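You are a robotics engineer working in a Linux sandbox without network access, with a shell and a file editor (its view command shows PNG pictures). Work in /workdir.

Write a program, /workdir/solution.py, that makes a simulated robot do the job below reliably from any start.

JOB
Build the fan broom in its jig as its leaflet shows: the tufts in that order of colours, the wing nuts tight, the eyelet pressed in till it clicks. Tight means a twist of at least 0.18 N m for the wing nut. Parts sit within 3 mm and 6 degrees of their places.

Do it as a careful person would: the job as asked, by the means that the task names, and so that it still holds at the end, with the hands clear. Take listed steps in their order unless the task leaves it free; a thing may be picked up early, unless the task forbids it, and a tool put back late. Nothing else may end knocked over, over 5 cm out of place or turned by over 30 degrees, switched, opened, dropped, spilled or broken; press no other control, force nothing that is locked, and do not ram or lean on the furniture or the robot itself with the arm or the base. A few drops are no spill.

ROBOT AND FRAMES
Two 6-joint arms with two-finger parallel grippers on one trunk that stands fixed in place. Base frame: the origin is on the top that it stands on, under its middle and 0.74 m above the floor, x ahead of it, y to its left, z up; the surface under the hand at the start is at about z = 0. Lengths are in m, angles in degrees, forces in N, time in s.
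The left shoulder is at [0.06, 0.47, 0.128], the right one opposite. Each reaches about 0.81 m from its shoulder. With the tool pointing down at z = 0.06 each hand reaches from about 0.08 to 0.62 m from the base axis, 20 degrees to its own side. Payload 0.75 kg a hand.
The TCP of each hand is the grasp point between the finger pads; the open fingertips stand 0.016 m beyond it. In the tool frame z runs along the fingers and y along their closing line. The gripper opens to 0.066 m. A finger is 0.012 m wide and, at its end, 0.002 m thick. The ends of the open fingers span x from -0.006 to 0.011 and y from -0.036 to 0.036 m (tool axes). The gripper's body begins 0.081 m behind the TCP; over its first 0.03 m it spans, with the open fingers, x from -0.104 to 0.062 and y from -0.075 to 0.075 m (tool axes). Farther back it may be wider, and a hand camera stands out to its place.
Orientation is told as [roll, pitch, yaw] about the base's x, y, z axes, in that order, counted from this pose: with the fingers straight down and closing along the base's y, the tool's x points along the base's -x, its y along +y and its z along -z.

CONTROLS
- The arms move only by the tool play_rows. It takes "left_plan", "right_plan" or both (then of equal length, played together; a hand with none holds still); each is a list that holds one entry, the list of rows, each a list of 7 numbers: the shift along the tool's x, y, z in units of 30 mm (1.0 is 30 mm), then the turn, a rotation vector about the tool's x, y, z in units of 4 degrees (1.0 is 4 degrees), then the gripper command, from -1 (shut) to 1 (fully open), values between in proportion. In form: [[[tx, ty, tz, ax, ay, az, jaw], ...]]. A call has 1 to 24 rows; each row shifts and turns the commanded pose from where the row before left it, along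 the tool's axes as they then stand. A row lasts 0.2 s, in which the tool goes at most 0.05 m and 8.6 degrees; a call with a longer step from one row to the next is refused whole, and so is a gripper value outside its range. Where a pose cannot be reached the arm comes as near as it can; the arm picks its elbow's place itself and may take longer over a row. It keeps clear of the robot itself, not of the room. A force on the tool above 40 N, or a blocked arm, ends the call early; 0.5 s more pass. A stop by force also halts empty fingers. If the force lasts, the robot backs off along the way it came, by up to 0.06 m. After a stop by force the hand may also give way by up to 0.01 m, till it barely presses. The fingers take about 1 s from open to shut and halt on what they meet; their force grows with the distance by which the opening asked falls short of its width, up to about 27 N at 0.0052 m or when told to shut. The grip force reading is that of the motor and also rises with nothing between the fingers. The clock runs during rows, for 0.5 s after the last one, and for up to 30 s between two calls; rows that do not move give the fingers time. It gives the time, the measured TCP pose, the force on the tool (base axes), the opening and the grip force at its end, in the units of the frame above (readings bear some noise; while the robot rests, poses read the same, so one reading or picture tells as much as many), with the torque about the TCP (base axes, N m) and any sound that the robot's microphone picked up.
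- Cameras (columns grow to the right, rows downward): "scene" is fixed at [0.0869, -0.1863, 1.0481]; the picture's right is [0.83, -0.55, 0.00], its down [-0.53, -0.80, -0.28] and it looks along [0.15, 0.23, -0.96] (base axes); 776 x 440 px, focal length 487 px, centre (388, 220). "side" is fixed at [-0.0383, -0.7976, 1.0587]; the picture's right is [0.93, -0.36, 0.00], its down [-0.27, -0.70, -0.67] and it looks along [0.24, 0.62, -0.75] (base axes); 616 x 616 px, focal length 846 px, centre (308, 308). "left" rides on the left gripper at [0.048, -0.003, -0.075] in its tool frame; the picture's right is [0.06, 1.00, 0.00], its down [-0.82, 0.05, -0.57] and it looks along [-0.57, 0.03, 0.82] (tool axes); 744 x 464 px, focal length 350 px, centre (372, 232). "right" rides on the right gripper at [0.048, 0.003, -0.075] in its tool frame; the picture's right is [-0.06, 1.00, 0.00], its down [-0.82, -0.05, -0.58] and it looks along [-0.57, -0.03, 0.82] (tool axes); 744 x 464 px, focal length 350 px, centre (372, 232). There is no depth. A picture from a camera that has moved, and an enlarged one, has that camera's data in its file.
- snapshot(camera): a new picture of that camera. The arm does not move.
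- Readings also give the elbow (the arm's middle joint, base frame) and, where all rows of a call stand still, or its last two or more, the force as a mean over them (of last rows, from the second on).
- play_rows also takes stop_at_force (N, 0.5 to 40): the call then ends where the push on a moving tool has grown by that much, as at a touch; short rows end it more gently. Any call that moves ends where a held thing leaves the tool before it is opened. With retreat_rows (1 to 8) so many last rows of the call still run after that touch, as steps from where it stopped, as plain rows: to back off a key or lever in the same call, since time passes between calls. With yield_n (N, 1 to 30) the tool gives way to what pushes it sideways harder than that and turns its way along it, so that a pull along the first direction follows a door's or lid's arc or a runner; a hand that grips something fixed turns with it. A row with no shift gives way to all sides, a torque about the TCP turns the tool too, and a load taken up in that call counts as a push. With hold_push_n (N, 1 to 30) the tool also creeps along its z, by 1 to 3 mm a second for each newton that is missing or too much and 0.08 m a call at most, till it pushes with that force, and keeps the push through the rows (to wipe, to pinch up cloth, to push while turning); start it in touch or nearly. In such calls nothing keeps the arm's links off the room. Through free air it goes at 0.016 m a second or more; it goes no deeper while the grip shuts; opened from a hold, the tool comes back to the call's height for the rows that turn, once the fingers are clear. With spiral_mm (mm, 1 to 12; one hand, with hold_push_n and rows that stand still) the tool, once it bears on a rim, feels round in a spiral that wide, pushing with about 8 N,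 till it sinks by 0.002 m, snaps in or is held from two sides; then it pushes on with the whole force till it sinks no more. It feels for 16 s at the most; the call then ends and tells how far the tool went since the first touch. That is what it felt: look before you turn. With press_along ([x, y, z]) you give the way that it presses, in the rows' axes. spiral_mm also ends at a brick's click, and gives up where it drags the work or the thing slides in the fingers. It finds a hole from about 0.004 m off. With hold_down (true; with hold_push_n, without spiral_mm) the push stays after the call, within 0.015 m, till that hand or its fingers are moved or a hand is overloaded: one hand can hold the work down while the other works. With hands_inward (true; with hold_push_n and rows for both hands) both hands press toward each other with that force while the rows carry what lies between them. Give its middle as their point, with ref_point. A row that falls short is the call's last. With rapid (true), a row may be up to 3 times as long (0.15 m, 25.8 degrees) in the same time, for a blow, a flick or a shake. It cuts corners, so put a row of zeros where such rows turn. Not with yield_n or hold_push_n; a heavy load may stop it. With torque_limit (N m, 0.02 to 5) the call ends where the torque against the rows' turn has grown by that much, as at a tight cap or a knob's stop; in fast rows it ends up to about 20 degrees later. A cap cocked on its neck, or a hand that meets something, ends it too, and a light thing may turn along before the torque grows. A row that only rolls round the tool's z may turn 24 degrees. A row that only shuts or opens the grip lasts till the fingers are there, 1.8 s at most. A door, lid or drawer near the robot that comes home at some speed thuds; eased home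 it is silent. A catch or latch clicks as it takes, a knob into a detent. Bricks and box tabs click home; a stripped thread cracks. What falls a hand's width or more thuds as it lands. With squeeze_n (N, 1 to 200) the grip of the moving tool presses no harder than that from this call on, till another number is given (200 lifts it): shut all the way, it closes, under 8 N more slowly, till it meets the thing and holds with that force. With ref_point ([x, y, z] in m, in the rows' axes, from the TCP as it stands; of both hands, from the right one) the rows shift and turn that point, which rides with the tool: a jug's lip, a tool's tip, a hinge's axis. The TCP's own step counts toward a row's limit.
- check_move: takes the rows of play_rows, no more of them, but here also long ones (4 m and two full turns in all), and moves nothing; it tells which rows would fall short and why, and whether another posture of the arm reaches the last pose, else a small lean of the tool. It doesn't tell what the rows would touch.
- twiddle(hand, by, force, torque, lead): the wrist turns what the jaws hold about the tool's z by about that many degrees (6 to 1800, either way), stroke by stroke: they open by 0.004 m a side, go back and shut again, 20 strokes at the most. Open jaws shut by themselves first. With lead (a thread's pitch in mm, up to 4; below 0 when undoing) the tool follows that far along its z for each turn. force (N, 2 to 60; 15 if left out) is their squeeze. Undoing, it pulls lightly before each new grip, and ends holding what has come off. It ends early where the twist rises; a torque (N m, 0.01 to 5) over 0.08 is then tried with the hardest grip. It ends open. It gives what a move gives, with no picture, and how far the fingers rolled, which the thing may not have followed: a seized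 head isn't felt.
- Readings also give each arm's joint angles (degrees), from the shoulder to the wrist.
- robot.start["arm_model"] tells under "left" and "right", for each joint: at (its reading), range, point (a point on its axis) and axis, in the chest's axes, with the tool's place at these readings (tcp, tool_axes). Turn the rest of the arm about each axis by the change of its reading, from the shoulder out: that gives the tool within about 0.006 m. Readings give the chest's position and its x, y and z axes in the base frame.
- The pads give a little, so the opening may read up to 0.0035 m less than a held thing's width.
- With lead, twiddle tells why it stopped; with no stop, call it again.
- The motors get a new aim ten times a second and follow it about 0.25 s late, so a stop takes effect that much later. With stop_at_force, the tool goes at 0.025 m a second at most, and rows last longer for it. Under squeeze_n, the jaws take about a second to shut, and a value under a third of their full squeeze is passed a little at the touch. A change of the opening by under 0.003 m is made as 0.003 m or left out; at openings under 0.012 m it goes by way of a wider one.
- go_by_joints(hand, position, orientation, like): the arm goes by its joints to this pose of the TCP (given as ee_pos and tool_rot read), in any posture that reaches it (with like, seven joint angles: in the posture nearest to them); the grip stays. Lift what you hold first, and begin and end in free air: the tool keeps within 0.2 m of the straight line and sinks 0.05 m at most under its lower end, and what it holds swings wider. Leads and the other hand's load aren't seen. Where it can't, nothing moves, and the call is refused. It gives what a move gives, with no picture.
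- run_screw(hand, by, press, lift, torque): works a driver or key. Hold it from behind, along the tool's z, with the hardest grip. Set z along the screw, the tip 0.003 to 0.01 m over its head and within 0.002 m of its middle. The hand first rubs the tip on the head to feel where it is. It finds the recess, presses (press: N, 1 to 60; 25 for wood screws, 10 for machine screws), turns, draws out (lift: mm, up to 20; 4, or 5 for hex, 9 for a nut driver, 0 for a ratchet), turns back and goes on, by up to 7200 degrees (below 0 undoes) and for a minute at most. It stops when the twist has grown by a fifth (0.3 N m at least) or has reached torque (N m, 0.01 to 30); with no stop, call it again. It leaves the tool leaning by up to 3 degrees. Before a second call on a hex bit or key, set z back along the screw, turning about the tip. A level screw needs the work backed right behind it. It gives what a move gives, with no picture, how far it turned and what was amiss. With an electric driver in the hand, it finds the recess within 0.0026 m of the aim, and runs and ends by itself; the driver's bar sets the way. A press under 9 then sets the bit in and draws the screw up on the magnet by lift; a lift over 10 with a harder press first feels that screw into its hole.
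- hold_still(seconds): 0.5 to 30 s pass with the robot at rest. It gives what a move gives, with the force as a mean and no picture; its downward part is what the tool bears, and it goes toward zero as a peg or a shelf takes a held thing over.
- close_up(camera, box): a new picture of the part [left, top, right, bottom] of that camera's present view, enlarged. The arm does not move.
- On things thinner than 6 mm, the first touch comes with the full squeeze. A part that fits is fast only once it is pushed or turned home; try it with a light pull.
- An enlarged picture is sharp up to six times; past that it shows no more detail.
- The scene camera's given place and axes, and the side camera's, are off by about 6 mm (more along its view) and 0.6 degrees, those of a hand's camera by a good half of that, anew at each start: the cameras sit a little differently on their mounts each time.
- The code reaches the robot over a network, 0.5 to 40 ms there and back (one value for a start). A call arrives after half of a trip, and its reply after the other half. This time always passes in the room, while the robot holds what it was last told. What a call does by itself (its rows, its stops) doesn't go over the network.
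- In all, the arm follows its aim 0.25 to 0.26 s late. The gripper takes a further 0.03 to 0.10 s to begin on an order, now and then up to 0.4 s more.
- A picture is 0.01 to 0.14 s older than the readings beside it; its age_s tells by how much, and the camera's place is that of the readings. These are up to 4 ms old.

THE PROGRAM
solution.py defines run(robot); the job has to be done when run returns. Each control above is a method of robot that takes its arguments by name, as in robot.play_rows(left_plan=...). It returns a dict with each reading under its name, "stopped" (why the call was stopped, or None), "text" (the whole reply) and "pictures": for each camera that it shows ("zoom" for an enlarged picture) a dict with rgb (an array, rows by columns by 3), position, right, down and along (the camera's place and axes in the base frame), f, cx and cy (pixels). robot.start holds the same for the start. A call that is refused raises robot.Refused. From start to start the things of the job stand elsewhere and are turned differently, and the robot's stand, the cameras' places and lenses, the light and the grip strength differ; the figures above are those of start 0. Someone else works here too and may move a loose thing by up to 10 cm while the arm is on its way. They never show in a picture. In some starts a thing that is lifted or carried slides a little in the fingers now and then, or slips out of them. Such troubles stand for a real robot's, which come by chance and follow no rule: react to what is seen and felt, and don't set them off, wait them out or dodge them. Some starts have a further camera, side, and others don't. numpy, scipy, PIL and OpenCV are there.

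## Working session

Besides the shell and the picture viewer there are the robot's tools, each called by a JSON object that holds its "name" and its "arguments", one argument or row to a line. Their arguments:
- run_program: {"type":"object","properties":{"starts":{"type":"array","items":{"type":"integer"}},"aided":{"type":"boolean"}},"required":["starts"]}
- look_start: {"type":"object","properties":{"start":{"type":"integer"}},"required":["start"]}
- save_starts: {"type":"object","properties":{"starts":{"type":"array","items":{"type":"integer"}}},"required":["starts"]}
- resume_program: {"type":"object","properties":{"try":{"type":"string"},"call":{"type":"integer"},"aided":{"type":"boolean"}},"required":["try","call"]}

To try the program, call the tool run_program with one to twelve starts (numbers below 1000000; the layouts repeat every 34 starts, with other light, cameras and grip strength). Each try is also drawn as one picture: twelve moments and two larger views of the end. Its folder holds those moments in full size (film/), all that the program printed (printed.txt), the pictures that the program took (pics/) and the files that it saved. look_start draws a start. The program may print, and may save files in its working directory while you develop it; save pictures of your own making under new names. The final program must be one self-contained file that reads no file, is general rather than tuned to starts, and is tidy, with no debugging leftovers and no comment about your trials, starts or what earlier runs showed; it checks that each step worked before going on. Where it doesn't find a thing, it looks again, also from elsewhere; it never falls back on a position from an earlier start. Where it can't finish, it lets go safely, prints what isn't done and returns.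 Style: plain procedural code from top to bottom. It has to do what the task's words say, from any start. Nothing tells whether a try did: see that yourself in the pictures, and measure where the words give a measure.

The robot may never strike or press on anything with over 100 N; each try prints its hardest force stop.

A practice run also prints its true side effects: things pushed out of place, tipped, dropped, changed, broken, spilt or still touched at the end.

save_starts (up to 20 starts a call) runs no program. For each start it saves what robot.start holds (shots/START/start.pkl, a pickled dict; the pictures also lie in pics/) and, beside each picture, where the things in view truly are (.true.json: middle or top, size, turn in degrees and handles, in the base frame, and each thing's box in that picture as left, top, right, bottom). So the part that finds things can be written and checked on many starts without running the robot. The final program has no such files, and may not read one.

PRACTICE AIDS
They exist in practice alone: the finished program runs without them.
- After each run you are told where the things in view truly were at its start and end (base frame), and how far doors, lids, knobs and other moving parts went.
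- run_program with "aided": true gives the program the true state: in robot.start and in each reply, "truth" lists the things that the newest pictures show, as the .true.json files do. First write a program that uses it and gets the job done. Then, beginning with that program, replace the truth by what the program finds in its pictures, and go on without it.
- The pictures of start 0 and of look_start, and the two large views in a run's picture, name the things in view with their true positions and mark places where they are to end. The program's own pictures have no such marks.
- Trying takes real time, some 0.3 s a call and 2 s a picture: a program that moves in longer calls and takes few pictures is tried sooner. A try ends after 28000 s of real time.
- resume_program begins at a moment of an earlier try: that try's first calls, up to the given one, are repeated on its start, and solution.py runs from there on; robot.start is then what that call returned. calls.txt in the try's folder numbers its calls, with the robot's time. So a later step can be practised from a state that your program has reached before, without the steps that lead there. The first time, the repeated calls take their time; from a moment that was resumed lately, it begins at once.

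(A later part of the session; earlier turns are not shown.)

```bash
cd /workdir; wc -l src/*.py dev/hook.py; cat src/a_base.py src/b_models.py
```

```text
   83 src/a_base.py
  116 src/b_models.py
  204 src/c_vision.py
  279 src/d_arm.py
  201 src/e_calib.py
  287 src/f_search.py
  140 src/g_plan.py
  314 src/h_handle.py
  177 src/i_finish.py
  120 dev/hook.py
 1921 total
"""Builds the fan broom in its jig. Lengths are in mm, angles in degrees, poses are 4 x 4 matrices."""
import itertools

import cv2
import numpy as np
from numpy.linalg import inv, norm
from scipy.optimize import least_squares
from scipy.spatial import ConvexHull
from scipy.spatial.transform import Rotation

HANDS = ('left', 'right')
ARM = {hand: {} for hand in HANDS}
CAMERA = {}
ROOM = {}
PARTS = []


class Trouble(Exception):
    """A step that did not work."""


# ---------------------------------------------------------------- geometry

def shift(x=0., y=0., z=0.):
    pose = np.eye(4)
    pose[:3, 3] = x, y, z
    return pose


def turn(axis, angle):
    i, j = {'x': (1, 2), 'y': (2, 0), 'z': (0, 1)}[axis]
    pose = np.eye(4)
    pose[i, i] = pose[j, j] = np.cos(np.radians(angle))
    pose[j, i] = np.sin(np.radians(angle))
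    pose[i, j] = -pose[j, i]
    return pose


def twist(vector):
    """The pose for three shifts and a rotation vector."""
    pose = shift(*vector[:3])
    pose[:3, :3] = cv2.Rodrigues(np.radians(np.array(vector[3:], float)))[0]
    return pose


def untwist(pose):
    return np.r_[pose[:3, 3], Rotation.from_matrix(pose[:3, :3]).as_rotvec(degrees=True)]


def apply(pose, points):
    return np.asarray(points, float) @ pose[:3, :3].T + pose[:3, 3]


def flat(x, y, yaw, z=0.):
    return shift(x, y, z) @ turn('z', yaw)


def heading(pose):
    return np.degrees(np.arctan2(pose[1, 0], pose[0, 0]))


def lean(pose):
    return np.degrees(np.arccos(min(1., abs(pose[2, 2]))))


def wrap(angle, period=360.):
    return (angle + period / 2) % period - period / 2


def apart(first, second):
    return norm(first[:2, 3] - second[:2, 3])


def polar(radius, angle):
    """A point of the fan; the angle counts from its middle line."""
    return radius * np.sin(np.radians(angle)), radius * np.cos(np.radians(angle))


def pointing(yaw, pitch=0., roll=0.):
    """The tool pointing down; a positive pitch leans it away from its camera."""
    return turn('z', yaw) @ turn('y', pitch) @ turn('x', roll) @ turn('y', 180)


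# ---------------------------------------------------------------- shapes of the things

TABLE, WOOD, BROWN, RED, YELLOW, GREEN, BLUE, STRAW, STEEL, HUB, HOLE, DULL, UNSURE = range(13)
TINTS = np.array([(0, 0, 0), (.17, .36, 0), (.38, .25, 0), (.68, .06, 0), (.07, .72, 0), (-.34, .66, 0), (-.35, -.47, 0),
                  (.11, .19, 0), (0, -.03, 0), (0, -.03, 0), (.38, .25, 0), (.2, .2, 0), (0, 0, 0)])
PLATE = [(35, -110), (125.4, 59.8), (164, 169.3), (65, 242.2)]
PLATE += [(-x, y) for x, y in PLATE[::-1]]
STUDS = [polar(112, 47.7), (0, 83), polar(112, -47.7)]
STUD_TOP, CLAMP_TOP, FAN_TOP, HANDLE_TOP = 55., 42.7, 33.7, 30.
EYE_HOLE = (0, -85)
SLOT_PITCH, SLOT_END = 12, 94.3
WING = [(5, 1), (8, 1), (16, 8), (18, 16), (15, 20.15), (8.9, 18.1), (5, 9.1)]


def prism(outline, bottom, top):
    return np.array([(x, y, z) for z in (bottom, top) for x, y in outline], float)


def circle(radius, middle=(0, 0), corners=16):
    return np.array([polar(radius, angle) for angle in np.arange(corners) * 360 / corners]) + middle


def block(x0, x1, y0, y1, bottom, top):
    return prism([(x0, y0), (x1, y0), (x1, y1), (x0, y1)], bottom, top)


def lathed(profile, middle=(0, 0), corners=16):
    """A round body from (radius, height) pairs."""
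    return np.array([(x, y, z) for radius, z in profile for x, y in circle(radius, middle, corners)])


def arc(inner, outer, half, bottom, top, pieces):
    angles = np.linspace(-half, half, pieces + 1)
    return [prism([polar(inner, a), polar(outer, a), polar(outer, b), polar(inner, b)], bottom, top)
            for a, b in zip(angles, angles[1:])]


def ring(inner, outer, bottom, top, chamfer):
    """A ring with chamfered rims, in convex pieces."""
    section = [point for r, s in ((inner, 1), (outer, -1)) for z, t in ((bottom, 1), (top, -1))
               for point in ((r + s * chamfer, z), (r, z + t * chamfer))]
    return [np.array([(*polar(r, angle + side), z) for r, z in section for side in (0, 15)]) for angle in range(0, 360, 15)]


def make_model(solids, spacing, backdrop=TABLE, rough=0.):
    """Faces and evenly spaced edge points of a list of convex (corners, material) solids with so rough a surface."""
    planes, points, tangents, owners = [], [], [], []
    for corners, material in solids:
        hull = ConvexHull(corners)
        planes.append(hull.equations[np.unique(hull.equations.round(3) + 0., axis=0, return_index=True)[1]])
        for face, neighbours in enumerate(hull.neighbors if material != UNSURE else []):
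            for k, other in enumerate(neighbours):
                if other > face and hull.equations[face, :3] @ hull.equations[other, :3] < .9999:
                    start, end = corners[np.delete(hull.simplices[face], k)]
                    count = max(1, round(norm(end - start) / spacing))
                    points += [start + (end - start) * (i + .5) / count for i in range(count)]
                    tangents += [(end - start) / norm(end - start)] * count
                    owners += [material] * count
    return dict(planes=np.vstack(planes).astype(np.float32), firsts=np.cumsum([0] + [len(p) for p in planes[:-1]]),
                materials=np.array([material for _, material in solids]), points=np.array(points),
                tangents=np.array(tangents), owners=np.array(owners), corners=np.vstack([corners for corners, _ in solids]),
                backdrop=backdrop, rough=rough)


def slot_wall(slot, side, radius):
    return apply(turn('z', -slot * SLOT_PITCH), [8.5 * side, np.sqrt(radius ** 2 - 8.5 ** 2), 0])[:2]


def stud_solid(foot, middle=(0, 0), corners=12):
    return lathed([(2.95, foot), (2.95, STUD_TOP - 1.5), (2, STUD_TOP)], middle, corners)


def jig_solids():
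    stock = arc(73, SLOT_END, 54.2, 12, 33.5, 12) + arc(93.5, 130.1, 54.2, 12, 20, 12)
    stock += [block(-13, 13, -70, 76, 12, HANDLE_TOP), block(-15, 15, -100, -70, 12, HANDLE_TOP)]
    stock += [prism([slot_wall(k, 1, 93.5), slot_wall(k, 1, 129.4), slot_wall(k + 1, -1, 129.4),
                     slot_wall(k + 1, -1, 93.5)], 12, 32) for k in range(-3, 3)]
    wood = [prism(PLATE, 0, 12), block(-14.8, 14.8, -110, -100.5, 12, 23.5)] + arc(200.5, 215.6, 43.1, 12, 20.4, 10)
    pins = []
    for side in (-1, 1):
        stock.append(prism([slot_wall(3 * side, side, 93.5), slot_wall(3 * side, side, 129.3), polar(130.1, 45 * side),
                            polar(130.1, 54.2 * side), polar(93.5, 54.2 * side)], 12, 33.5))
        wood += [block(14 * side, 27.8 * side, y - 12.3, y + 12.3, 12, 23.5) for y in (22.1, -47.9)]
        pins += [prism(circle(4.4, (x * side, y), 12), 12, top) for x, y, top in ((70.1, 19.8, 13), (102.7, 88.9, 24))]
    beside = [block(121, 129, -205, -35, 0, 12), block(113, 137, -205, -35, 0, 3), block(20, 60, -195, -155, 0, 22)]
    studs, hole = [stud_solid(FAN_TOP, stud) for stud in STUDS], [prism(circle(6.5, EYE_HOLE, 24), 13, HANDLE_TOP + .02)]
    groups = (stock, BROWN), (studs, STEEL), (hole, HOLE), (wood, WOOD), (pins, HUB), (beside, UNSURE)
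    return [(solid, material) for group, material in groups for solid in group]


def tuft_solids(colour):
    """A tuft along y, from its butt at the origin."""
    along_y = turn('x', -90)
    straw = np.vstack([lathed([(6.5, 75)], corners=8), lathed([(1, 170)], corners=8) * (19, 7, 1)])
    return [(apply(along_y, lathed([(6.8, 2.3), (6.8, 59.7)])), colour),
            (apply(along_y, lathed([(5.2, 0), (5.6, 75)])), DULL), (apply(along_y, straw), UNSURE)]


def clamp_solids():
    holes = [prism(circle(3.75, stud), -.02, 9.02) for stud in STUDS]
    return [(s, RED) for s in arc(73, 129, 54, 0, 9, 24)] + [(s, DULL) for s in holes]


def washer_solids():
    return [(s, STEEL) for s in ring(3.5, 11, 0, 2.6, .5)]


def nut_solids():
    wing = np.array([(x, y, z) for x, z in WING for y in (-1.75, 1.75)])
    return [(wing, STEEL), (wing * (-1, 1, 1), STEEL)] + [(s, HUB) for s in ring(3.35, 7, 0, 9.1, .5)]


def eyelet_solids():
    shank = [lathed([(5.1, 0), (6.4, 2.1), (6.4, 12)], corners=24)]
    return [(s, STEEL) for s in ring(4, 11.5, 12, 21, .5)] + [(s, HUB) for s in shank]
```

```bash
cd /workdir; cat src/c_vision.py src/d_arm.py
```

```text
# ---------------------------------------------------------------- pictures and edge fitting

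CREASED = (STEEL, HUB, WOOD, BROWN)
LOOSE = ((WOOD, HUB), (RED, DULL))


def given_pose(raw):
    """The camera's pose as the robot tells it."""
    pose = shift(*np.array(raw['position']) * 1000)
    pose[:3, :3] = Rotation.from_matrix(np.array([raw['right'], raw['down'], raw['along']]).T).as_matrix()
    return pose


def lens_of(camera, raw):
    """A picture's camera data, without its colours."""
    return dict(camera=camera, f=raw['f'], centre=np.array([raw['cx'], raw['cy']]),
                free=np.ones(np.shape(raw['rgb'])[:2], np.uint8))


def white_balance(raw):
    """The gains that make the plain surfaces in a picture grey."""
    rgb = np.asarray(raw['rgb'], np.float32)[::4, ::4].reshape(-1, 3)
    tint = tint_of(rgb)
    plain = tint[(np.abs(tint).max(1) < .25) & (rgb.min(1) > 60)]
    cast = np.median(plain, 0) if len(plain) > 500 else np.zeros(2)
    return np.exp([-cast[0], 0, cast[1]]).astype(np.float32)


def tint_of(rgb):
    """Red against green and green against blue, which shade hardly changes."""
    return -np.diff(np.log(rgb + 12), axis=-1)


def project(pic, points, pose=np.eye(4)):
    seen = apply(inv(pic['pose']) @ pose, points)
    return pic['f'] * seen[..., :2] / np.maximum(seen[..., 2:], 1) + pic['centre'], seen[..., 2]


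def sample(image, pixels, border=cv2.BORDER_REPLICATE):
    pixels = (pixels - .5).astype(np.float32)
    return cv2.remap(image, pixels[..., 0], pixels[..., 1], cv2.INTER_LINEAR, borderMode=border)


def in_view(pic, pixels):
    height, width = pic['free'].shape
    inside = (pixels > 3).all(-1) & (pixels < (width - 3, height - 3)).all(-1)
    u, v = np.moveaxis(np.where(inside[..., None], pixels, 0).astype(int), -1, 0)
    return inside & (pic['free'][v, u] > 0)


def top_view(pic, area, height, cell):
    """The level plane at this height over (x0, x1, y0, y1): colours, what is in view, and each cell's place."""
    x, y = np.meshgrid(np.arange(area[0], area[1], cell), np.arange(area[2], area[3], cell))
    places = np.stack([x, y, np.full(x.shape, height)], -1)
    pixels, depth = project(pic, places)
    seen = in_view(pic, pixels) & (depth > 20)
    coarse = cell * pic['f'] / np.median(depth[seen]) if seen.any() else 1
    rgb = cv2.GaussianBlur(pic['rgb'], (0, 0), .4 * coarse) if coarse > 1.3 else pic['rgb']
    return sample(rgb, np.clip(pixels, -9, 9999)), seen, places


def first_hit(model, pic, pose, pixels):
    """Material, depth and surface normal of the model at these pixels."""
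    camera = inv(pose) @ pic['pose']
    rays = np.c_[(pixels - pic['centre']) / pic['f'], np.ones(len(pixels))] @ camera[:3, :3].T
    gap = -(model['planes'][:, :3] @ camera[:3, 3] + model['planes'][:, 3]).astype(np.float32)
    slope = rays.astype(np.float32) @ model['planes'][:, :3].T
    depth = gap / np.where(slope == 0, 1e-9, slope)
    enter = np.maximum.reduceat(np.where(slope < 0, depth, -np.inf), model['firsts'], axis=1)
    leave = np.minimum.reduceat(np.where(slope >= 0, depth, np.inf), model['firsts'], axis=1)
    enter = np.where((enter < leave) & (enter > 0), enter, np.inf)
    nearest = enter.min(1)
    material = np.where(np.isfinite(nearest), model['materials'][enter.argmin(1)], model['backdrop'])
    face = model['planes'][(depth == nearest[:, None]).argmax(1), :3]
    return material, nearest, face * np.isin(material, CREASED)[:, None]


def differ(first, second, crease):
    """Whether two hits lie on other materials, or on either side of a crease in metal."""
    return (first[0] != second[0]) | (norm(first[2] - second[2], axis=1) > crease)


def outline(model, pic, pose):
    """The numbers of the model's visible edge points, with their normals and steps of tint."""
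    pixels, depth = project(pic, model['points'], pose)
    along = project(pic, model['points'] + .1 * model['tangents'], pose)[0] - pixels
    length = norm(along, axis=1)
    keep = np.flatnonzero((depth > 20) & in_view(pic, pixels) & (length * depth > .035 * pic['f']))
    normals = along[keep, ::-1] * (1, -1) / length[keep, None]
    if not len(keep):
        return keep, normals, normals
    crease = .7 if pic['f'] > 7 * depth[keep].mean() else .95
    before, after = (first_hit(model, pic, pose, pixels[keep] + normals * s) for s in (-.05, .05))
    good = differ(before, after, crease) & (before[0] != UNSURE) & (after[0] != UNSURE)
    good &= np.abs(np.minimum(before[1], after[1]) - depth[keep]) < 1.2
    for near, s in ((before, -2.5), (after, 2.5)):
        if good.any():
            beside = first_hit(model, pic, pose, (pixels[keep] + normals * s)[good])
            good[good] = ~differ([a[good] for a in near], beside, crease)
    return keep[good], normals[good], (TINTS[after[0]] - TINTS[before[0]])[good]


def find_edges(pic, pixels, normals, steps, reach):
    """How far along each normal the picture has its edge, and whether it has one."""
    offsets = np.arange(-reach - 4, reach + 4.1, .5)
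    line = pixels[:, None] + normals[:, None] * offsets[:, None]
    across = (normals[:, ::-1] * (1, -1))[:, None]
    profile = np.mean([sample(pic['rgb'], line + across * s) for s in (-1.5, -.5, .5, 1.5)], 0)
    slope = np.pad(norm(profile[:, 2:] - profile[:, :-2], axis=2), ((0, 0), (1, 1)))
    size = norm(steps, axis=1)
    colours = np.dstack([tint_of(profile), np.log(profile[..., 1] + 12)])
    summed = np.cumsum((colours * (steps / np.maximum(size, .01)[:, None] ** 2)[:, None]).sum(2), 1)
    j = np.arange(8, len(offsets) - 8)
    tinted = np.minimum((summed[:, j + 6] - summed[:, j + 1] - summed[:, j - 2] + summed[:, j - 7]) / 5, 1)
    plain = slope[:, j] / (slope[:, j] + 12)
    strength = np.where((size > .1)[:, None], tinted, plain)
    best = (strength * np.exp(-.5 * (offsets[j] / (.9 * reach)) ** 2)).argmax(1)
    rows = np.arange(len(best))[:, None]
    found = strength[rows[:, 0], best] > .3
    peak = j[best] - 3 + slope[rows, j[best, None] + np.arange(-3, 4)].argmax(1)
    weights = slope[rows, peak[:, None] + np.arange(-2, 3)] ** 2
    return offsets[peak] + .5 * weights @ np.arange(-2, 3) / (weights.sum(1) + 1e-6), found


def fit_model(model, pic, guess, doubt, reaches, frame=None, edges=outline, play=()):
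    """Move the model onto the picture's edges, held to the guess by its doubt along and about the frame's axes.

    With a play, and doubts for it, the jig's plate and the clamp may also move against the stock, each in x, y and yaw.
    Gives the pose, the share of the outline that fits, the number of fitting points, the spread left and the play.
    """
    frame = guess if frame is None else frame
    start, doubt, rest = np.r_[np.zeros(6), play], np.array(doubt, float), inv(frame) @ guess
    move, grain = start, max(1., model['rough'] * pic['f'] / norm(pic['pose'][:3, 3] - frame[:3, 3]))
    for reach in (max(3, int(reach / grain)) for reach in reaches):
        shown, normals, steps = edges(model, pic, frame @ twist(move[:6]) @ rest)

        def placed(vector):
            points = model['points'][shown]
            for materials, loose in zip(LOOSE, vector[6:].reshape(-1, 3)):
                points = np.where(np.isin(model['owners'][shown, None], materials), apply(flat(*loose), points), points)
            return project(pic, points, frame @ twist(vector[:6]) @ rest)[0]

        pixels = placed(move)
        offsets, found = find_edges(pic, pixels, normals * grain, steps, reach) if len(shown) else (0, np.zeros(0, bool))
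        if found.sum() < 8:
            return guess, 0., 0, doubt, play

        def misfit(vector):
            return (((placed(vector) - pixels) * normals).sum(1) / grain - offsets)[found]

        for k in range(6):
            error = misfit(move)
            slopes = np.array([(misfit(move + e * 1e-3) - error) * 1e3 for e in np.eye(len(move))]).T
            scale = max(.5, reach / 2 * .6 ** k)
            weights = 1 / (1 + (error / scale) ** 2) / (2 * scale) ** 2
            stiffness = slopes.T @ (slopes * weights[:, None]) + np.diag(doubt ** -2)
            move = move - np.linalg.solve(stiffness, slopes.T @ (weights * error) + (move - start) / doubt ** 2)
    fitting = int((np.abs(misfit(move)) < 1).sum())
    return frame @ twist(move[:6]) @ rest, fitting / len(shown), fitting, np.sqrt(np.diag(inv(stiffness))), move[6:]


def best_matches(layers, stencil, yaws):
    """For each cell, the best correlation of the layers with the stencil of each yaw, and that yaw."""
    best, best_yaw = np.full(layers[0].shape, -np.inf, np.float32), np.zeros(layers[0].shape)
    for yaw in yaws:
        score = sum(cv2.filter2D(np.float32(layer), -1, np.float32(kernel), borderType=cv2.BORDER_CONSTANT)
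                    for layer, kernel in zip(layers, stencil(yaw)))
        best_yaw[score > best] = yaw
        best = np.maximum(best, score)
    return best, best_yaw


def paint(solids, pose, radius, cell):
    """The footprint of convex solids in a square of cells about the origin."""
    half = int(radius / cell)
    image = np.zeros((2 * half + 1, 2 * half + 1), np.uint8)
    for corners in solids:
        cells = (apply(pose, corners)[:, :2] / cell + half) * 16
        cv2.fillConvexPoly(image, cv2.convexHull(cells.round().astype(np.int32)), 1, shift=4)
    return image.astype(np.float32)


def likeness(rgb, material, width=.11):
    return np.exp(-.5 * (norm(tint_of(rgb) - TINTS[material, :2], axis=-1) / width) ** 2)


def spot_jig(pic, area, yaws):
    """The jig's rough pose from its two wood colours, and how much of it matches."""
    rgb, seen, places = top_view(pic, area, 20, 4)
    wood, brown = likeness(rgb, WOOD) * seen, likeness(rgb, BROWN) * seen
    stock = [corners for corners, material in jig_solids() if material == BROWN]
    plate = [prism(PLATE, 0, 1)]

    def stencil(yaw):
        pose = turn('z', yaw) @ shift(0, -80)
        inner, whole = paint(stock, pose, 230, 4), paint(plate, pose, 230, 4)
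        around = cv2.dilate(whole, np.ones((13, 13))) - whole
        return (whole - 3 * inner - around) / whole.sum(), (3 * inner - .5 * whole - .5 * around) / whole.sum()

    score, yaw = best_matches((wood, brown), stencil, yaws)
    cell = np.unravel_index(score.argmax(), score.shape)
    return flat(*places[cell][:2], yaw[cell]) @ shift(0, -80), score[cell]


# ---------------------------------------------------------------- the arms

SIGN = {'left': -1, 'right': 1}
JOINT_LOW = np.array([-170, -95, 30, -150, 12, -172])
JOINT_HIGH = np.array([170, 66, 160, 150, 121, 172])
SAG = np.array([0, -1., -.55, 0, 0, 0])
FRICTION = np.array([.12, .7, .35, .15, .2, .25])
FINE = np.array([.025, .03, .08, .1, .1, .3])
FULL_OPEN = 66.
TIP = np.array([3.7, 0, 15.2])
BODY = np.array([(0, y, -100, 22) for y in (-55, -28, 0, 28, 55)] + [(0, 0, z, 35) for z in (-130, -165, -200)]
                + [(50, 0, -78, 14), (30, 0, -88, 12), (-80, 0, -108, 27), (-50, 0, -120, 18)])
FINGER_TIP = block(-1.26, 8.75, -.1, 1.58, 15.22, 15.22)[:4]
FINGER_NECK = block(-14, 15.7, 3.46, 17.34, -20, -20)[:4]
FINGER_ROOT = block(-23, 20, 5, 33, -62, -27)
FINGER = np.vstack([FINGER_TIP + (FINGER_NECK - FINGER_TIP) * share for share in (0, .12, .25, .45, .7, 1)] + [FINGER_ROOT])
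FINGER = np.vstack([FINGER, (FINGER[::2] + FINGER[1::2]) / 2])


def shoulder(hand):
    return np.array([60., -470. * SIGN[hand], 128.])


def links(hand, q):
    """Poses of the elbow, the wrist and the tool at these joint angles."""
    s = SIGN[hand]
    elbow = shift(*shoulder(hand)) @ turn('z', s * q[0]) @ turn('y', q[1]) @ shift(60, 0, 300)
    wrist = elbow @ turn('y', q[2]) @ shift(z=300)
    return elbow, wrist, wrist @ turn('z', s * q[3]) @ turn('y', q[4]) @ turn('z', s * q[5]) @ shift(z=199.7)


def forward(hand, q):
    return links(hand, q)[2]


def inverse(hand, pose):
    s, wrist = SIGN[hand], apply(pose, [0, 0, -199.7]) - shoulder(hand)
    reach, upper = norm(wrist), np.hypot(60, 300)
    bearing, drop = np.degrees([np.arctan2(wrist[1], wrist[0]), np.arccos(wrist[2] / reach)])
    at_shoulder, at_wrist = (np.degrees(np.arccos(np.clip((a * a + reach * reach - b * b) / (2 * a * reach), -1, 1)))
                             for a, b in ((upper, 300), (300, upper)))
    q1 = drop - at_shoulder - np.degrees(np.arctan2(60, 300))
    rest = (turn('z', bearing) @ turn('y', drop + at_wrist)).T @ pose
    return np.array([s * bearing, q1, drop + at_wrist - q1, s * np.degrees(np.arctan2(rest[1, 2], rest[0, 2])),
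                     np.degrees(np.arccos(np.clip(rest[2, 2], -1, 1))), s * np.degrees(np.arctan2(rest[2, 1], -rest[2, 0]))])


def tool(hand):
    """Where the tool truly is."""
    return forward(hand, ARM[hand]['q'] + ARM[hand]['offsets'])


def joints_for(hand, pose):
    """The joint readings at which the tool truly has this pose, or None if it is out of reach."""
    true = inverse(hand, pose)
    q = true - ARM[hand]['offsets']
    return q if min(true[2], q[2]) > JOINT_LOW[2] and (q > JOINT_LOW).all() and (q < JOINT_HIGH).all() else None


def read_pose(reply, hand):
    pose = shift(*np.array(reply[hand + '_ee_pos']) * 1000)
    pose[:3, :3] = Rotation.from_euler('xyz', reply[hand + '_tool_rot'], degrees=True).as_matrix()
    return pose @ turn('y', 180)


def call(control, **arguments):
    """One call of the robot; its readings are noted."""
    robot = ROOM['robot']
    try:
        reply = getattr(robot, control)(**arguments)
    except robot.Refused as refusal:
        raise Trouble(f'{control} was refused: {refusal}')
    ROOM['heard'] += ''.join(line for line in reply.get('text', '').splitlines() if line.startswith('heard'))
    for hand in HANDS:
        if hand + '_ee_pos' in reply:
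            ARM[hand].update(q=inverse(hand, read_pose(reply, hand)), width=reply[hand + '_gripper_width'] * 1000,
                             joints=reply[hand + '_joint angles'])
    return reply


def play(hand, poses, pace=45., **options):
    """Send the arm through these commanded poses; gives the last reply."""
    arm, rows = ARM[hand], []
    for pose in poses:
        step = untwist(inv(arm['sent']) @ pose)
        count = int(max(1, np.ceil(norm(step[:3]) / pace), np.ceil(norm(step[3:]) / 8.4)))
        for k in range(count):
            along = apply(twist([0, 0, 0, *(-step[3:] * k / count)]), step[:3])
            rows.append([*map(float, along / count / 30), *map(float, step[3:] / count / 4), arm['jaw'] / 33 - 1])
        arm['sent'] = pose
    for first in range(0, len(rows), 24):
        reply = call('play_rows', **{hand + '_plan': [rows[first:first + 24]]}, **options)
        if reply['stopped']:
            resync(hand)
            break
    return reply


def resync(hand):
    """Tell the arm its commanded pose outright, so that rows count from a known one."""
    pose = forward(hand, ARM[hand]['q'] + SAG)
    angles = Rotation.from_matrix((pose @ turn('y', 180))[:3, :3]).as_euler('xyz', degrees=True)
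    call('go_by_joints', hand=hand, position=(pose[:3, 3] / 1000).tolist(), orientation=angles.tolist(),
         like=list(ARM[hand]['joints']))
    ARM[hand]['sent'] = pose


def glide(hand, path, pace=45., urge=1., **options):
    """Run through joint angles, leading each joint by its sag and its friction."""
    poses, last = [], ARM[hand]['q']
    for q in path:
        poses.append(forward(hand, q + SAG + urge * FRICTION * np.clip((q - last) / FINE, -1, 1)))
        last = q
    return play(hand, poses, pace, **options)


def between(hand, start, end, pace=45.):
    """Joint angles from start to end, about a row apart."""
    poses = [forward(hand, start + (end - start) * share) for share in np.linspace(0, 1, 7)]
    steps = np.array([untwist(inv(a) @ b) for a, b in zip(poses, poses[1:])])
    count = int(6 * max(norm(steps[:, :3], axis=1).max() / pace, norm(steps[:, 3:], axis=1).max() / 8.4) * 1.1) + 1
    return [start + (end - start) * (k + 1) / count for k in range(count)]


def straight(hand, start, goal, pace):
    """Joint angles along the straight way between two true poses, or None if some are out of reach."""
    step = untwist(inv(start) @ goal)
    count = int(max(norm(step[:3]) / pace, norm(step[3:]) / 7)) + 1
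    path = [joints_for(hand, start @ twist(step * (k + 1) / count)) for k in range(count)]
    return None if any(q is None for q in path) else path


def slide(hand, goal, pace=20., **options):
    path = straight(hand, tool(hand), goal, pace)
    if path is None:
        raise Trouble('a pose is out of reach')
    return glide(hand, path, **options)


def settle(hand, goal, tolerance, tries=8):
    """Nudge the joints till the fingertips are at the goal."""
    aim, urge = joints_for(hand, goal), np.ones(6)
    for _ in range(tries if aim is not None else 0):
        miss = apply(tool(hand), TIP) - apply(goal, TIP)
        if norm(miss[:2]) < tolerance and abs(miss[2]) < tolerance + .3:
            return True
        before = ARM[hand]['q']
        glide(hand, [aim], urge=urge)
        stuck = np.abs(ARM[hand]['q'] - before) < .3 * np.abs(aim - before) - FINE / 2
        urge = np.where(stuck, np.minimum(urge + .3, 2.2), 1)
    return False


def go(hand, goal, pace, tolerance):
    slide(hand, goal, pace)
    settle(hand, goal, tolerance)


def jaws(hand, width, **options):
    ARM[hand]['jaw'] = float(width)
    return play(hand, [ARM[hand]['sent']], **options)


def roll(hand, angle, step=24., **options):
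    """Turn the wrist alone, clockwise as seen from above; gives the reason of a stop, or None."""
    arm, count = ARM[hand], int(np.ceil(abs(angle) / step))
    for first in range(0, count, 24):
        rows = [[0., 0., 0., 0., 0., float(angle) / count / 4, arm['jaw'] / 33 - 1]] * min(24, count - first)
        stopped = call('play_rows', **{hand + '_plan': [rows]}, **options)['stopped']
        if stopped:
            resync(hand)
            return stopped
    arm['sent'] = arm['sent'] @ turn('z', angle)
    return None


def faces(corners):
    return np.unique(ConvexHull(corners).equations.round(4), axis=0)


def distance(solids, points):
    """About how far each point is from the nearest of some convex solids, given by their faces."""
    planes, firsts = np.vstack(solids), np.cumsum([0] + [len(solid) for solid in solids[:-1]])
    return np.maximum.reduceat(points @ planes[:, :3].T + planes[:, 3], firsts, axis=1).min(1)


def finger_points(width):
    side = np.c_[FINGER + (0, width / 2, 0), np.zeros(len(FINGER))]
    return np.vstack([side, side * (1, -1, 1, 1)])


def clearance(hand, q, solids, points):
    """The least room between the solids and the arm with these (x, y, z, radius) points on its tool."""
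    elbow, wrist, pose = links(hand, q + ARM[hand]['offsets'])
    forearm = np.linspace(elbow[:3, 3], wrist[:3, 3], 6)
    spine = np.vstack([forearm, apply(elbow, [(-60, 0, 0)])])
    return (distance(solids, np.vstack([apply(pose, points[:, :3]), spine])) - np.r_[points[:, 3], [30] * 6, 45]).min()


def bulk(hand):
    """The gripper and what it holds, as points on the tool."""
    return np.vstack([BODY, finger_points(max(ARM[hand]['jaw'], ARM[hand]['width'])), ARM[hand]['load']])


def raised(hand, pose):
    """Joint angles up from the pose till all is above the work: straight up as far as the reach and the room allow."""
    points, path = bulk(hand), []
    inward = np.r_[shoulder(hand)[:2] - pose[:2, 3], 0] / norm(shoulder(hand)[:2] - pose[:2, 3])
    while (distance(ROOM['low'], apply(pose, points[:, :3])) - points[:, 3]).min() < 22 and len(path) < 12:
        steps = [(way, shift(*(inward * way + (0, 0, 15))) @ pose) for way in (0, 6, 12, 20, -6, -12, -20)]
        steps = [(way, higher, joints_for(hand, higher)) for way, higher in steps if joints_for(hand, higher) is not None]
        if not steps:
            break
        _, pose, q = min(steps, key=lambda step: abs(step[0]) / 4 - min(clearance(hand, step[2], ROOM['tall'], points), 6))
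        path.append(q)
    return path


def tucked(hand, q):
    """The arm drawn in at the same bearing and wrist roll."""
    return np.array([q[0], -18., 104., 0., 94., q[5]])


def travel(hand, goal, pace=45.):
    """Go up, over and down to a true pose, by the first route that keeps clear of the room."""
    start, end = ARM[hand]['q'], joints_for(hand, goal)
    if end is None:
        raise Trouble('a pose is out of reach')
    up, down = [start] + raised(hand, tool(hand)), raised(hand, goal)[::-1] + [end]
    other = HANDS[hand == 'left']
    solids = ROOM['tall'] + ROOM['low'] + [faces(arm_hull(other))]
    routes = []
    for via in ([], [tucked(hand, up[-1])], [tucked(hand, down[0])], [tucked(hand, up[-1]), tucked(hand, down[0])]):
        stops = [up[-1]] + via + [down[0]]
        route = [q for a, b in zip(stops, stops[1:]) for q in between(hand, a, b, pace)]
        room = [clearance(hand, q, solids, bulk(hand)) for q in [up[-1]] + route]
        routes.append((min(room) - min(room[0], room[-1], 18), route))
        if routes[-1][0] > -3:
            break
    reply = glide(hand, up[1:] + max(routes, key=lambda r: r[0])[1] + down[1:])
    if reply['stopped']:
        raise Trouble(f'the {hand} arm was stopped: {reply["stopped"]}')
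    if min(q[2] for q in up + down) < 48:
        resync(hand)


def arm_hull(hand):
    elbow, wrist, pose = links(hand, ARM[hand]['q'])
    spine = np.vstack([shoulder(hand), elbow[:3, 3], wrist[:3, 3], apply(pose, bulk(hand)[:, :3])])
    return (spine[:, None] + 30 * np.vstack([np.eye(3), -np.eye(3)])).reshape(-1, 3)


def park(hand):
    """Draw the arm in at its own side of the table."""
    rest = tucked(hand, np.array([0., 0, 0, 0, 0, 0]))
    if np.abs(ARM[hand]['q'] - rest).max() > 8:
        travel(hand, forward(hand, rest + ARM[hand]['offsets']))


def lay_out_room():
    """The fixed things as convex solids: the tall ones, and what lies low on the table."""
    jig, leaflet = ROOM['jig'], ROOM['jig'] @ ROOM['leaflet']
    mast = [lathed([(50, 0), (50, 45)]), lathed([(34, 0), (34, 95)]),
            np.vstack([lathed([(20, 90)]), lathed([(30, 700)], (-100, 0))])]
    bases = [lathed([(r, 0), (r, z)], shoulder(hand)[:2], 8) for hand in HANDS for r, z in ((108, 15), (70, 150))]
    stand = [(x, y, z) for y in (-212, 212) for x, z in ((-2, 0), (-2, 8), (150, 270), (195, 0))]
    walls = [apply(jig, block(-900, 900, 718, 1000, -10, 900)), apply(leaflet, block(200, 400, -1000, 1000, -10, 900))]
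    other_work = apply(jig, block(-170, 250, -900, -560, 0, 110))
    ROOM['tall'] = [faces(solid) for solid in mast + bases + walls + [apply(leaflet, stand), other_work]]
    ROOM['fittings'] = [faces(apply(jig, corners)) for corners, _ in jig_solids()]
    ROOM['low'] = [faces(block(-900, 1500, -1500, 1500, -100, 25)), faces(apply(jig, prism(PLATE, 0, 42))),
                   faces(apply(jig, block(-108, 108, 45, 130, 0, 66)))]


def take_turn(hand):
    """Only one arm is out over the table at a time."""
    park(HANDS[hand == 'left'])
```

```bash
cd /workdir; cat src/e_calib.py
```

```text
# ---------------------------------------------------------------- cameras and calibration

JIG_MIDDLE = shift(0, 83, 33)
SHEET = shift(z=5) @ turn('y', 30)
SHEET_CORNERS = np.array([(0, -210, 0), (0, 210, 0), (0, 210, 297), (0, -210, 297)], float)


def hide(pic, pose, corners, margin=0):
    """Leave out the part of the picture that this convex body covers."""
    pixels, depth = project(pic, corners, pose)
    if depth.min() > 3:
        hull = cv2.convexHull(np.clip(pixels, -3e4, 3e4).astype(np.int32))
        cv2.fillConvexPoly(pic['free'], hull, 0)
        cv2.polylines(pic['free'], [hull], True, 0, 2 * margin + 1)


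def hide_fingers(pic, pose, width):
    for side in (1, -1):
        for corners in (np.vstack([FINGER_TIP, FINGER_NECK, FINGER_ROOT[4:] * (.7, .7, 1)]), FINGER_ROOT,
                        block(-25, 22, 5, 75, -80, -55)):
            hide(pic, pose, (corners + (0, width / 2, 0)) * (1, side, 1), 4)


def prepare(camera, raw):
    """A picture with the best known pose of its camera."""
    pic = dict(lens_of(camera, raw), rgb=np.asarray(raw['rgb'], np.float32) * CAMERA[camera]['gains'], pose=eye(camera))
    if camera in HANDS:
        pic['tool'] = tool(camera)
        hide_fingers(pic, pic['tool'], ARM[camera]['width'])
    return pic


def eye(camera):
    """The camera's present pose."""
    return tool(camera) @ ARM[camera]['mount'] if camera in HANDS else CAMERA[camera]['pose']


def take(camera, box=None):
    reply = call('snapshot', camera=camera) if box is None else call('close_up', camera=camera, box=box)
    return prepare(camera, next(iter(reply['pictures'].values())))


def take_close(camera, points, margin):
    """An enlarged picture of these points and the margin around them."""
    lens = dict(CAMERA[camera], pose=eye(camera))
    pixels, depth = project(lens, points)
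    size = np.array(lens['free'].shape[::-1], float)
    share = np.clip(((np.ptp(pixels, axis=0) + 2 * margin * lens['f'] / max(depth.min(), 20)) / size).max(), .25, 1)
    corner = np.clip((pixels.min(0) + pixels.max(0) - size * share) / 2, 0, size * (1 - share))
    return take(camera, np.r_[corner, corner + size * share].round().astype(int).tolist() if share < .9 else None)


def line_edges(model, pic, pose):
    """Like outline, for a model that is only a list of lines, with the same step of colour across each."""
    pixels = project(pic, model['points'], pose)[0]
    along = project(pic, model['points'] + .1 * model['tangents'], pose)[0] - pixels
    keep = np.flatnonzero(in_view(pic, pixels))
    normals = along[:, ::-1] * (1, -1) / (norm(along, axis=1)[:, None] + 1e-9)
    return keep, normals[keep], np.tile(model['step'], (len(keep), 1))


def line_model(lines, count, step):
    shares = np.linspace(.1, .9, count)[:, None]
    return dict(points=np.vstack([a + (b - a) * shares for a, b in lines]), step=step, rough=0.,
                tangents=np.vstack([np.tile((b - a) / norm(b - a), (count, 1)) for a, b in lines]))


def find_mount(hand):
    """Where the camera sits, from the outline of the open fingers."""
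    lines = []
    for side in (1, -1):
        tip, neck = ((corners + (0, ARM[hand]['width'] / 2, 0)) * (1, side, 1) for corners in (FINGER_TIP, FINGER_NECK))
        lines += [line[::side] for line in ((neck[2], tip[2]), (tip[1], tip[0]), (tip[0], neck[0]))]
    pic = take(hand)
    pic['free'][:] = 1
    pose, share = fit_model(line_model(lines, 16, (0, 0, -.6)), pic, pic['tool'], (4, 4, 5, .4, .4, .4),
                            (40, 25, 12, 6, 3), edges=line_edges)[:2]
    if share > .75:
        ARM[hand]['mount'] = inv(pose) @ pic['pose']
    return share > .75


def calibrate():
    """Fit the joints' offsets and the jig's place to all views of the jig."""
    def misfit(x):
        ROOM['jig'], ARM['left']['offsets'], ARM['right']['offsets'] = flat(*x[:3]), x[3:9], x[9:]
        rows = [(x - ROOM['first fit']) / (15, 15, 2, *[2, .7, .7, 2, 2, 2] * 2)]
        for hand, q, seen, spread in ROOM['views']:
            camera = forward(hand, q + ARM[hand]['offsets']) @ ARM[hand]['mount']
            rows.append(untwist(inv(ROOM['jig'] @ JIG_MIDDLE) @ camera @ seen @ JIG_MIDDLE) / spread)
        return np.concatenate(rows)

    ROOM['fit'] = least_squares(misfit, ROOM['fit'], loss='soft_l1', f_scale=2., max_nfev=12).x
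    misfit(ROOM['fit'])
    lay_out_room()


def bearing(hand, point):
    return np.degrees(np.arctan2(point[1] - shoulder(hand)[1], point[0] - shoulder(hand)[0]))


def is_free(hand, pose, room=15):
    q = joints_for(hand, pose)
    return q is not None and clearance(hand, q, ROOM['tall'] + ROOM['low'], bulk(hand)) > room


def view_pose(hand, point, range_, yaws, pitches):
    """The first free pose of the tool from which its camera has the point ahead of the fingers, at that range."""
    ray = np.array([0, -.23, 1])
    ahead, outward = apply(ARM[hand]['mount'], ray / norm(ray) * range_), flat(*point[:2], bearing(hand, point), point[2])
    poses = (outward @ turn('y', -leaning) @ pointing(yaw, pitch) @ shift(*-ahead)
             for leaning in (0, 10, 20, 30) for pitch in pitches for yaw in yaws)
    return next((pose for pose in poses if is_free(hand, pose)), None)


def find_jig(pic):
    """The jig's pose in a picture of the whole table, or None."""
    guess, score = spot_jig(pic, (0, 800, -500, 500), range(-180, 180, 6))
    pic['free'] &= cv2.erode((pic['rgb'].max(2) > 60).astype(np.uint8), np.ones((3, 3)))
    reaches = (25, 18, 12, 7, 4, 3) if pic['camera'] in HANDS else (8, 5, 3, 2)
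    doubt = (15, 15, 15, 4, 4, 5) if pic['camera'] in HANDS else (15, 15, 10, 1, 1, 5)
    pose, share, count = fit_model(ROOM['model'], pic, guess, doubt, reaches)[:3]
    return pose if score > .15 and share > .5 and count > 100 else None


def find_leaflet(pics):
    """Where the leaflet stands beside the jig: its white sheet is brighter than all around it."""
    rim = line_model(list(zip(SHEET_CORNERS, np.roll(SHEET_CORNERS, -1, 0))), 20, (0, 0, .25))
    inward = np.cross((1, 0, 0), rim['tangents']) * 5
    poses = np.array([flat(x, y, yaw) for x in range(150, 240, 4) for y in range(-80, 280, 6) for yaw in range(-8, 9, 2)])
    score = np.zeros(len(poses))
    for pic in pics:
        light, sides = np.log(cv2.blur(pic['rgb'].min(2), (3, 3)) + 12), []
        for points in (rim['points'] + inward, rim['points'] - inward):
            moved = np.einsum('nij,kj->nki', poses, np.c_[apply(SHEET, points), np.ones(len(points))])[..., :3]
            pixels, depth = project(pic, moved, ROOM['jig'])
            sides.append(np.where(in_view(pic, pixels) & (depth > 20), sample(light, np.clip(pixels, -9, 9999)), np.nan))
        score += np.nansum(np.clip(sides[0] - sides[1], -.1, .25) * (sides[0] > np.median(light) - .3), 1)
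    return poses[score.argmax()] if score.max() > 4 else None


def look_at_jig(hand, range_, turned, pitches):
    middle = apply(ROOM['jig'], [0, 70, 30])
    pose = view_pose(hand, middle, range_, turned * np.array([1, .8, 1.3, .5, 1.6]), pitches)
    if pose is None:
        return None
    travel(hand, pose)
    pic = take(hand)
    if any(view[0] == hand for view in ROOM['views']):
        seen, share, _, spread = fit_model(ROOM['model'], pic, ROOM['jig'], (15, 15, 15, 4, 4, 4), (25, 14, 7, 4, 3))[:4]
    else:
        seen, share, spread = find_jig(dict(pic, free=pic['free'].copy())), 1., np.zeros(6)
    if seen is not None and share > .6:
        ROOM['views'].append((hand, ARM[hand]['q'], inv(pic['pose']) @ seen, np.hypot(3 * spread, [.5] * 3 + [.12] * 3)))
        calibrate()
    return pic


def set_up(robot):
    """Find the jig and the leaflet, and learn how far the arms and their cameras are off."""
    ROOM.update(robot=robot, views=[], heard='', mistakes=[], play=np.zeros(6), model=make_model(jig_solids(), 3), jig=flat(360, -90, 0), leaflet=shift(150, 95))
    lay_out_room()
    for hand in HANDS:
        pose = read_pose(robot.start, hand)
        mount = inv(pose) @ given_pose(robot.start['pictures'][hand])
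        ARM[hand].update({'q': inverse(hand, pose), 'sent': pose, 'offsets': np.zeros(6), 'mount': mount,
                          'joints': robot.start[hand + '_joint angles'], 'jaw': FULL_OPEN, 'width': FULL_OPEN,
                          'load': np.zeros((0, 4)), 'part': None})
    for camera, raw in robot.start['pictures'].items():
        CAMERA[camera] = dict(lens_of(camera, raw), gains=white_balance(raw), pose=given_pose(raw))
    for hand in HANDS:
        resync(hand)
        park(hand)
        for angle in (0, 40, -40, 80):
            if angle:
                slide(hand, tool(hand) @ turn('z', angle))
            if find_mount(hand):
                break
        else:
            raise Trouble(f'the {hand} fingers were not recognised')
    ROOM['fixed'] = [camera for camera in robot.start['pictures'] if camera not in HANDS]
    pics = {camera: take(camera) for camera in ROOM['fixed']}
    seen = {camera: find_jig(pic) for camera, pic in pics.items()}
    seen = {camera: pose for camera, pose in seen.items() if pose is not None}
    for pose in list(seen.values())[:1]:
        ROOM['jig'] = flat(*pose[:2, 3], heading(pose))
    ROOM['fit'] = ROOM['first fit'] = np.r_[ROOM['jig'][:2, 3], heading(ROOM['jig']), np.zeros(12)]
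    pics = [dict(pics[camera], pose=ROOM['jig'] @ inv(pose) @ pics[camera]['pose']) for camera, pose in seen.items()]
    leaflet = find_leaflet(pics)
    ROOM['leaflet'] = ROOM['leaflet'] if leaflet is None else leaflet
    lay_out_room()
    for hand in HANDS:
        for view in ((300, 0, (5, -5, -15)), (200, 80, (0, 15, 30)), (200, -80, (0, 15, 30)), (190, 0, (15, 0, -10))):
            look_at_jig(hand, *view)
        if sum(view[0] == hand for view in ROOM['views']) < 2:
            raise Trouble(f'the {hand} camera did not find the jig')
        park(hand)
    for camera, pose in seen.items():
        CAMERA[camera]['pose'] = ROOM['jig'] @ inv(pose) @ CAMERA[camera]['pose']
```

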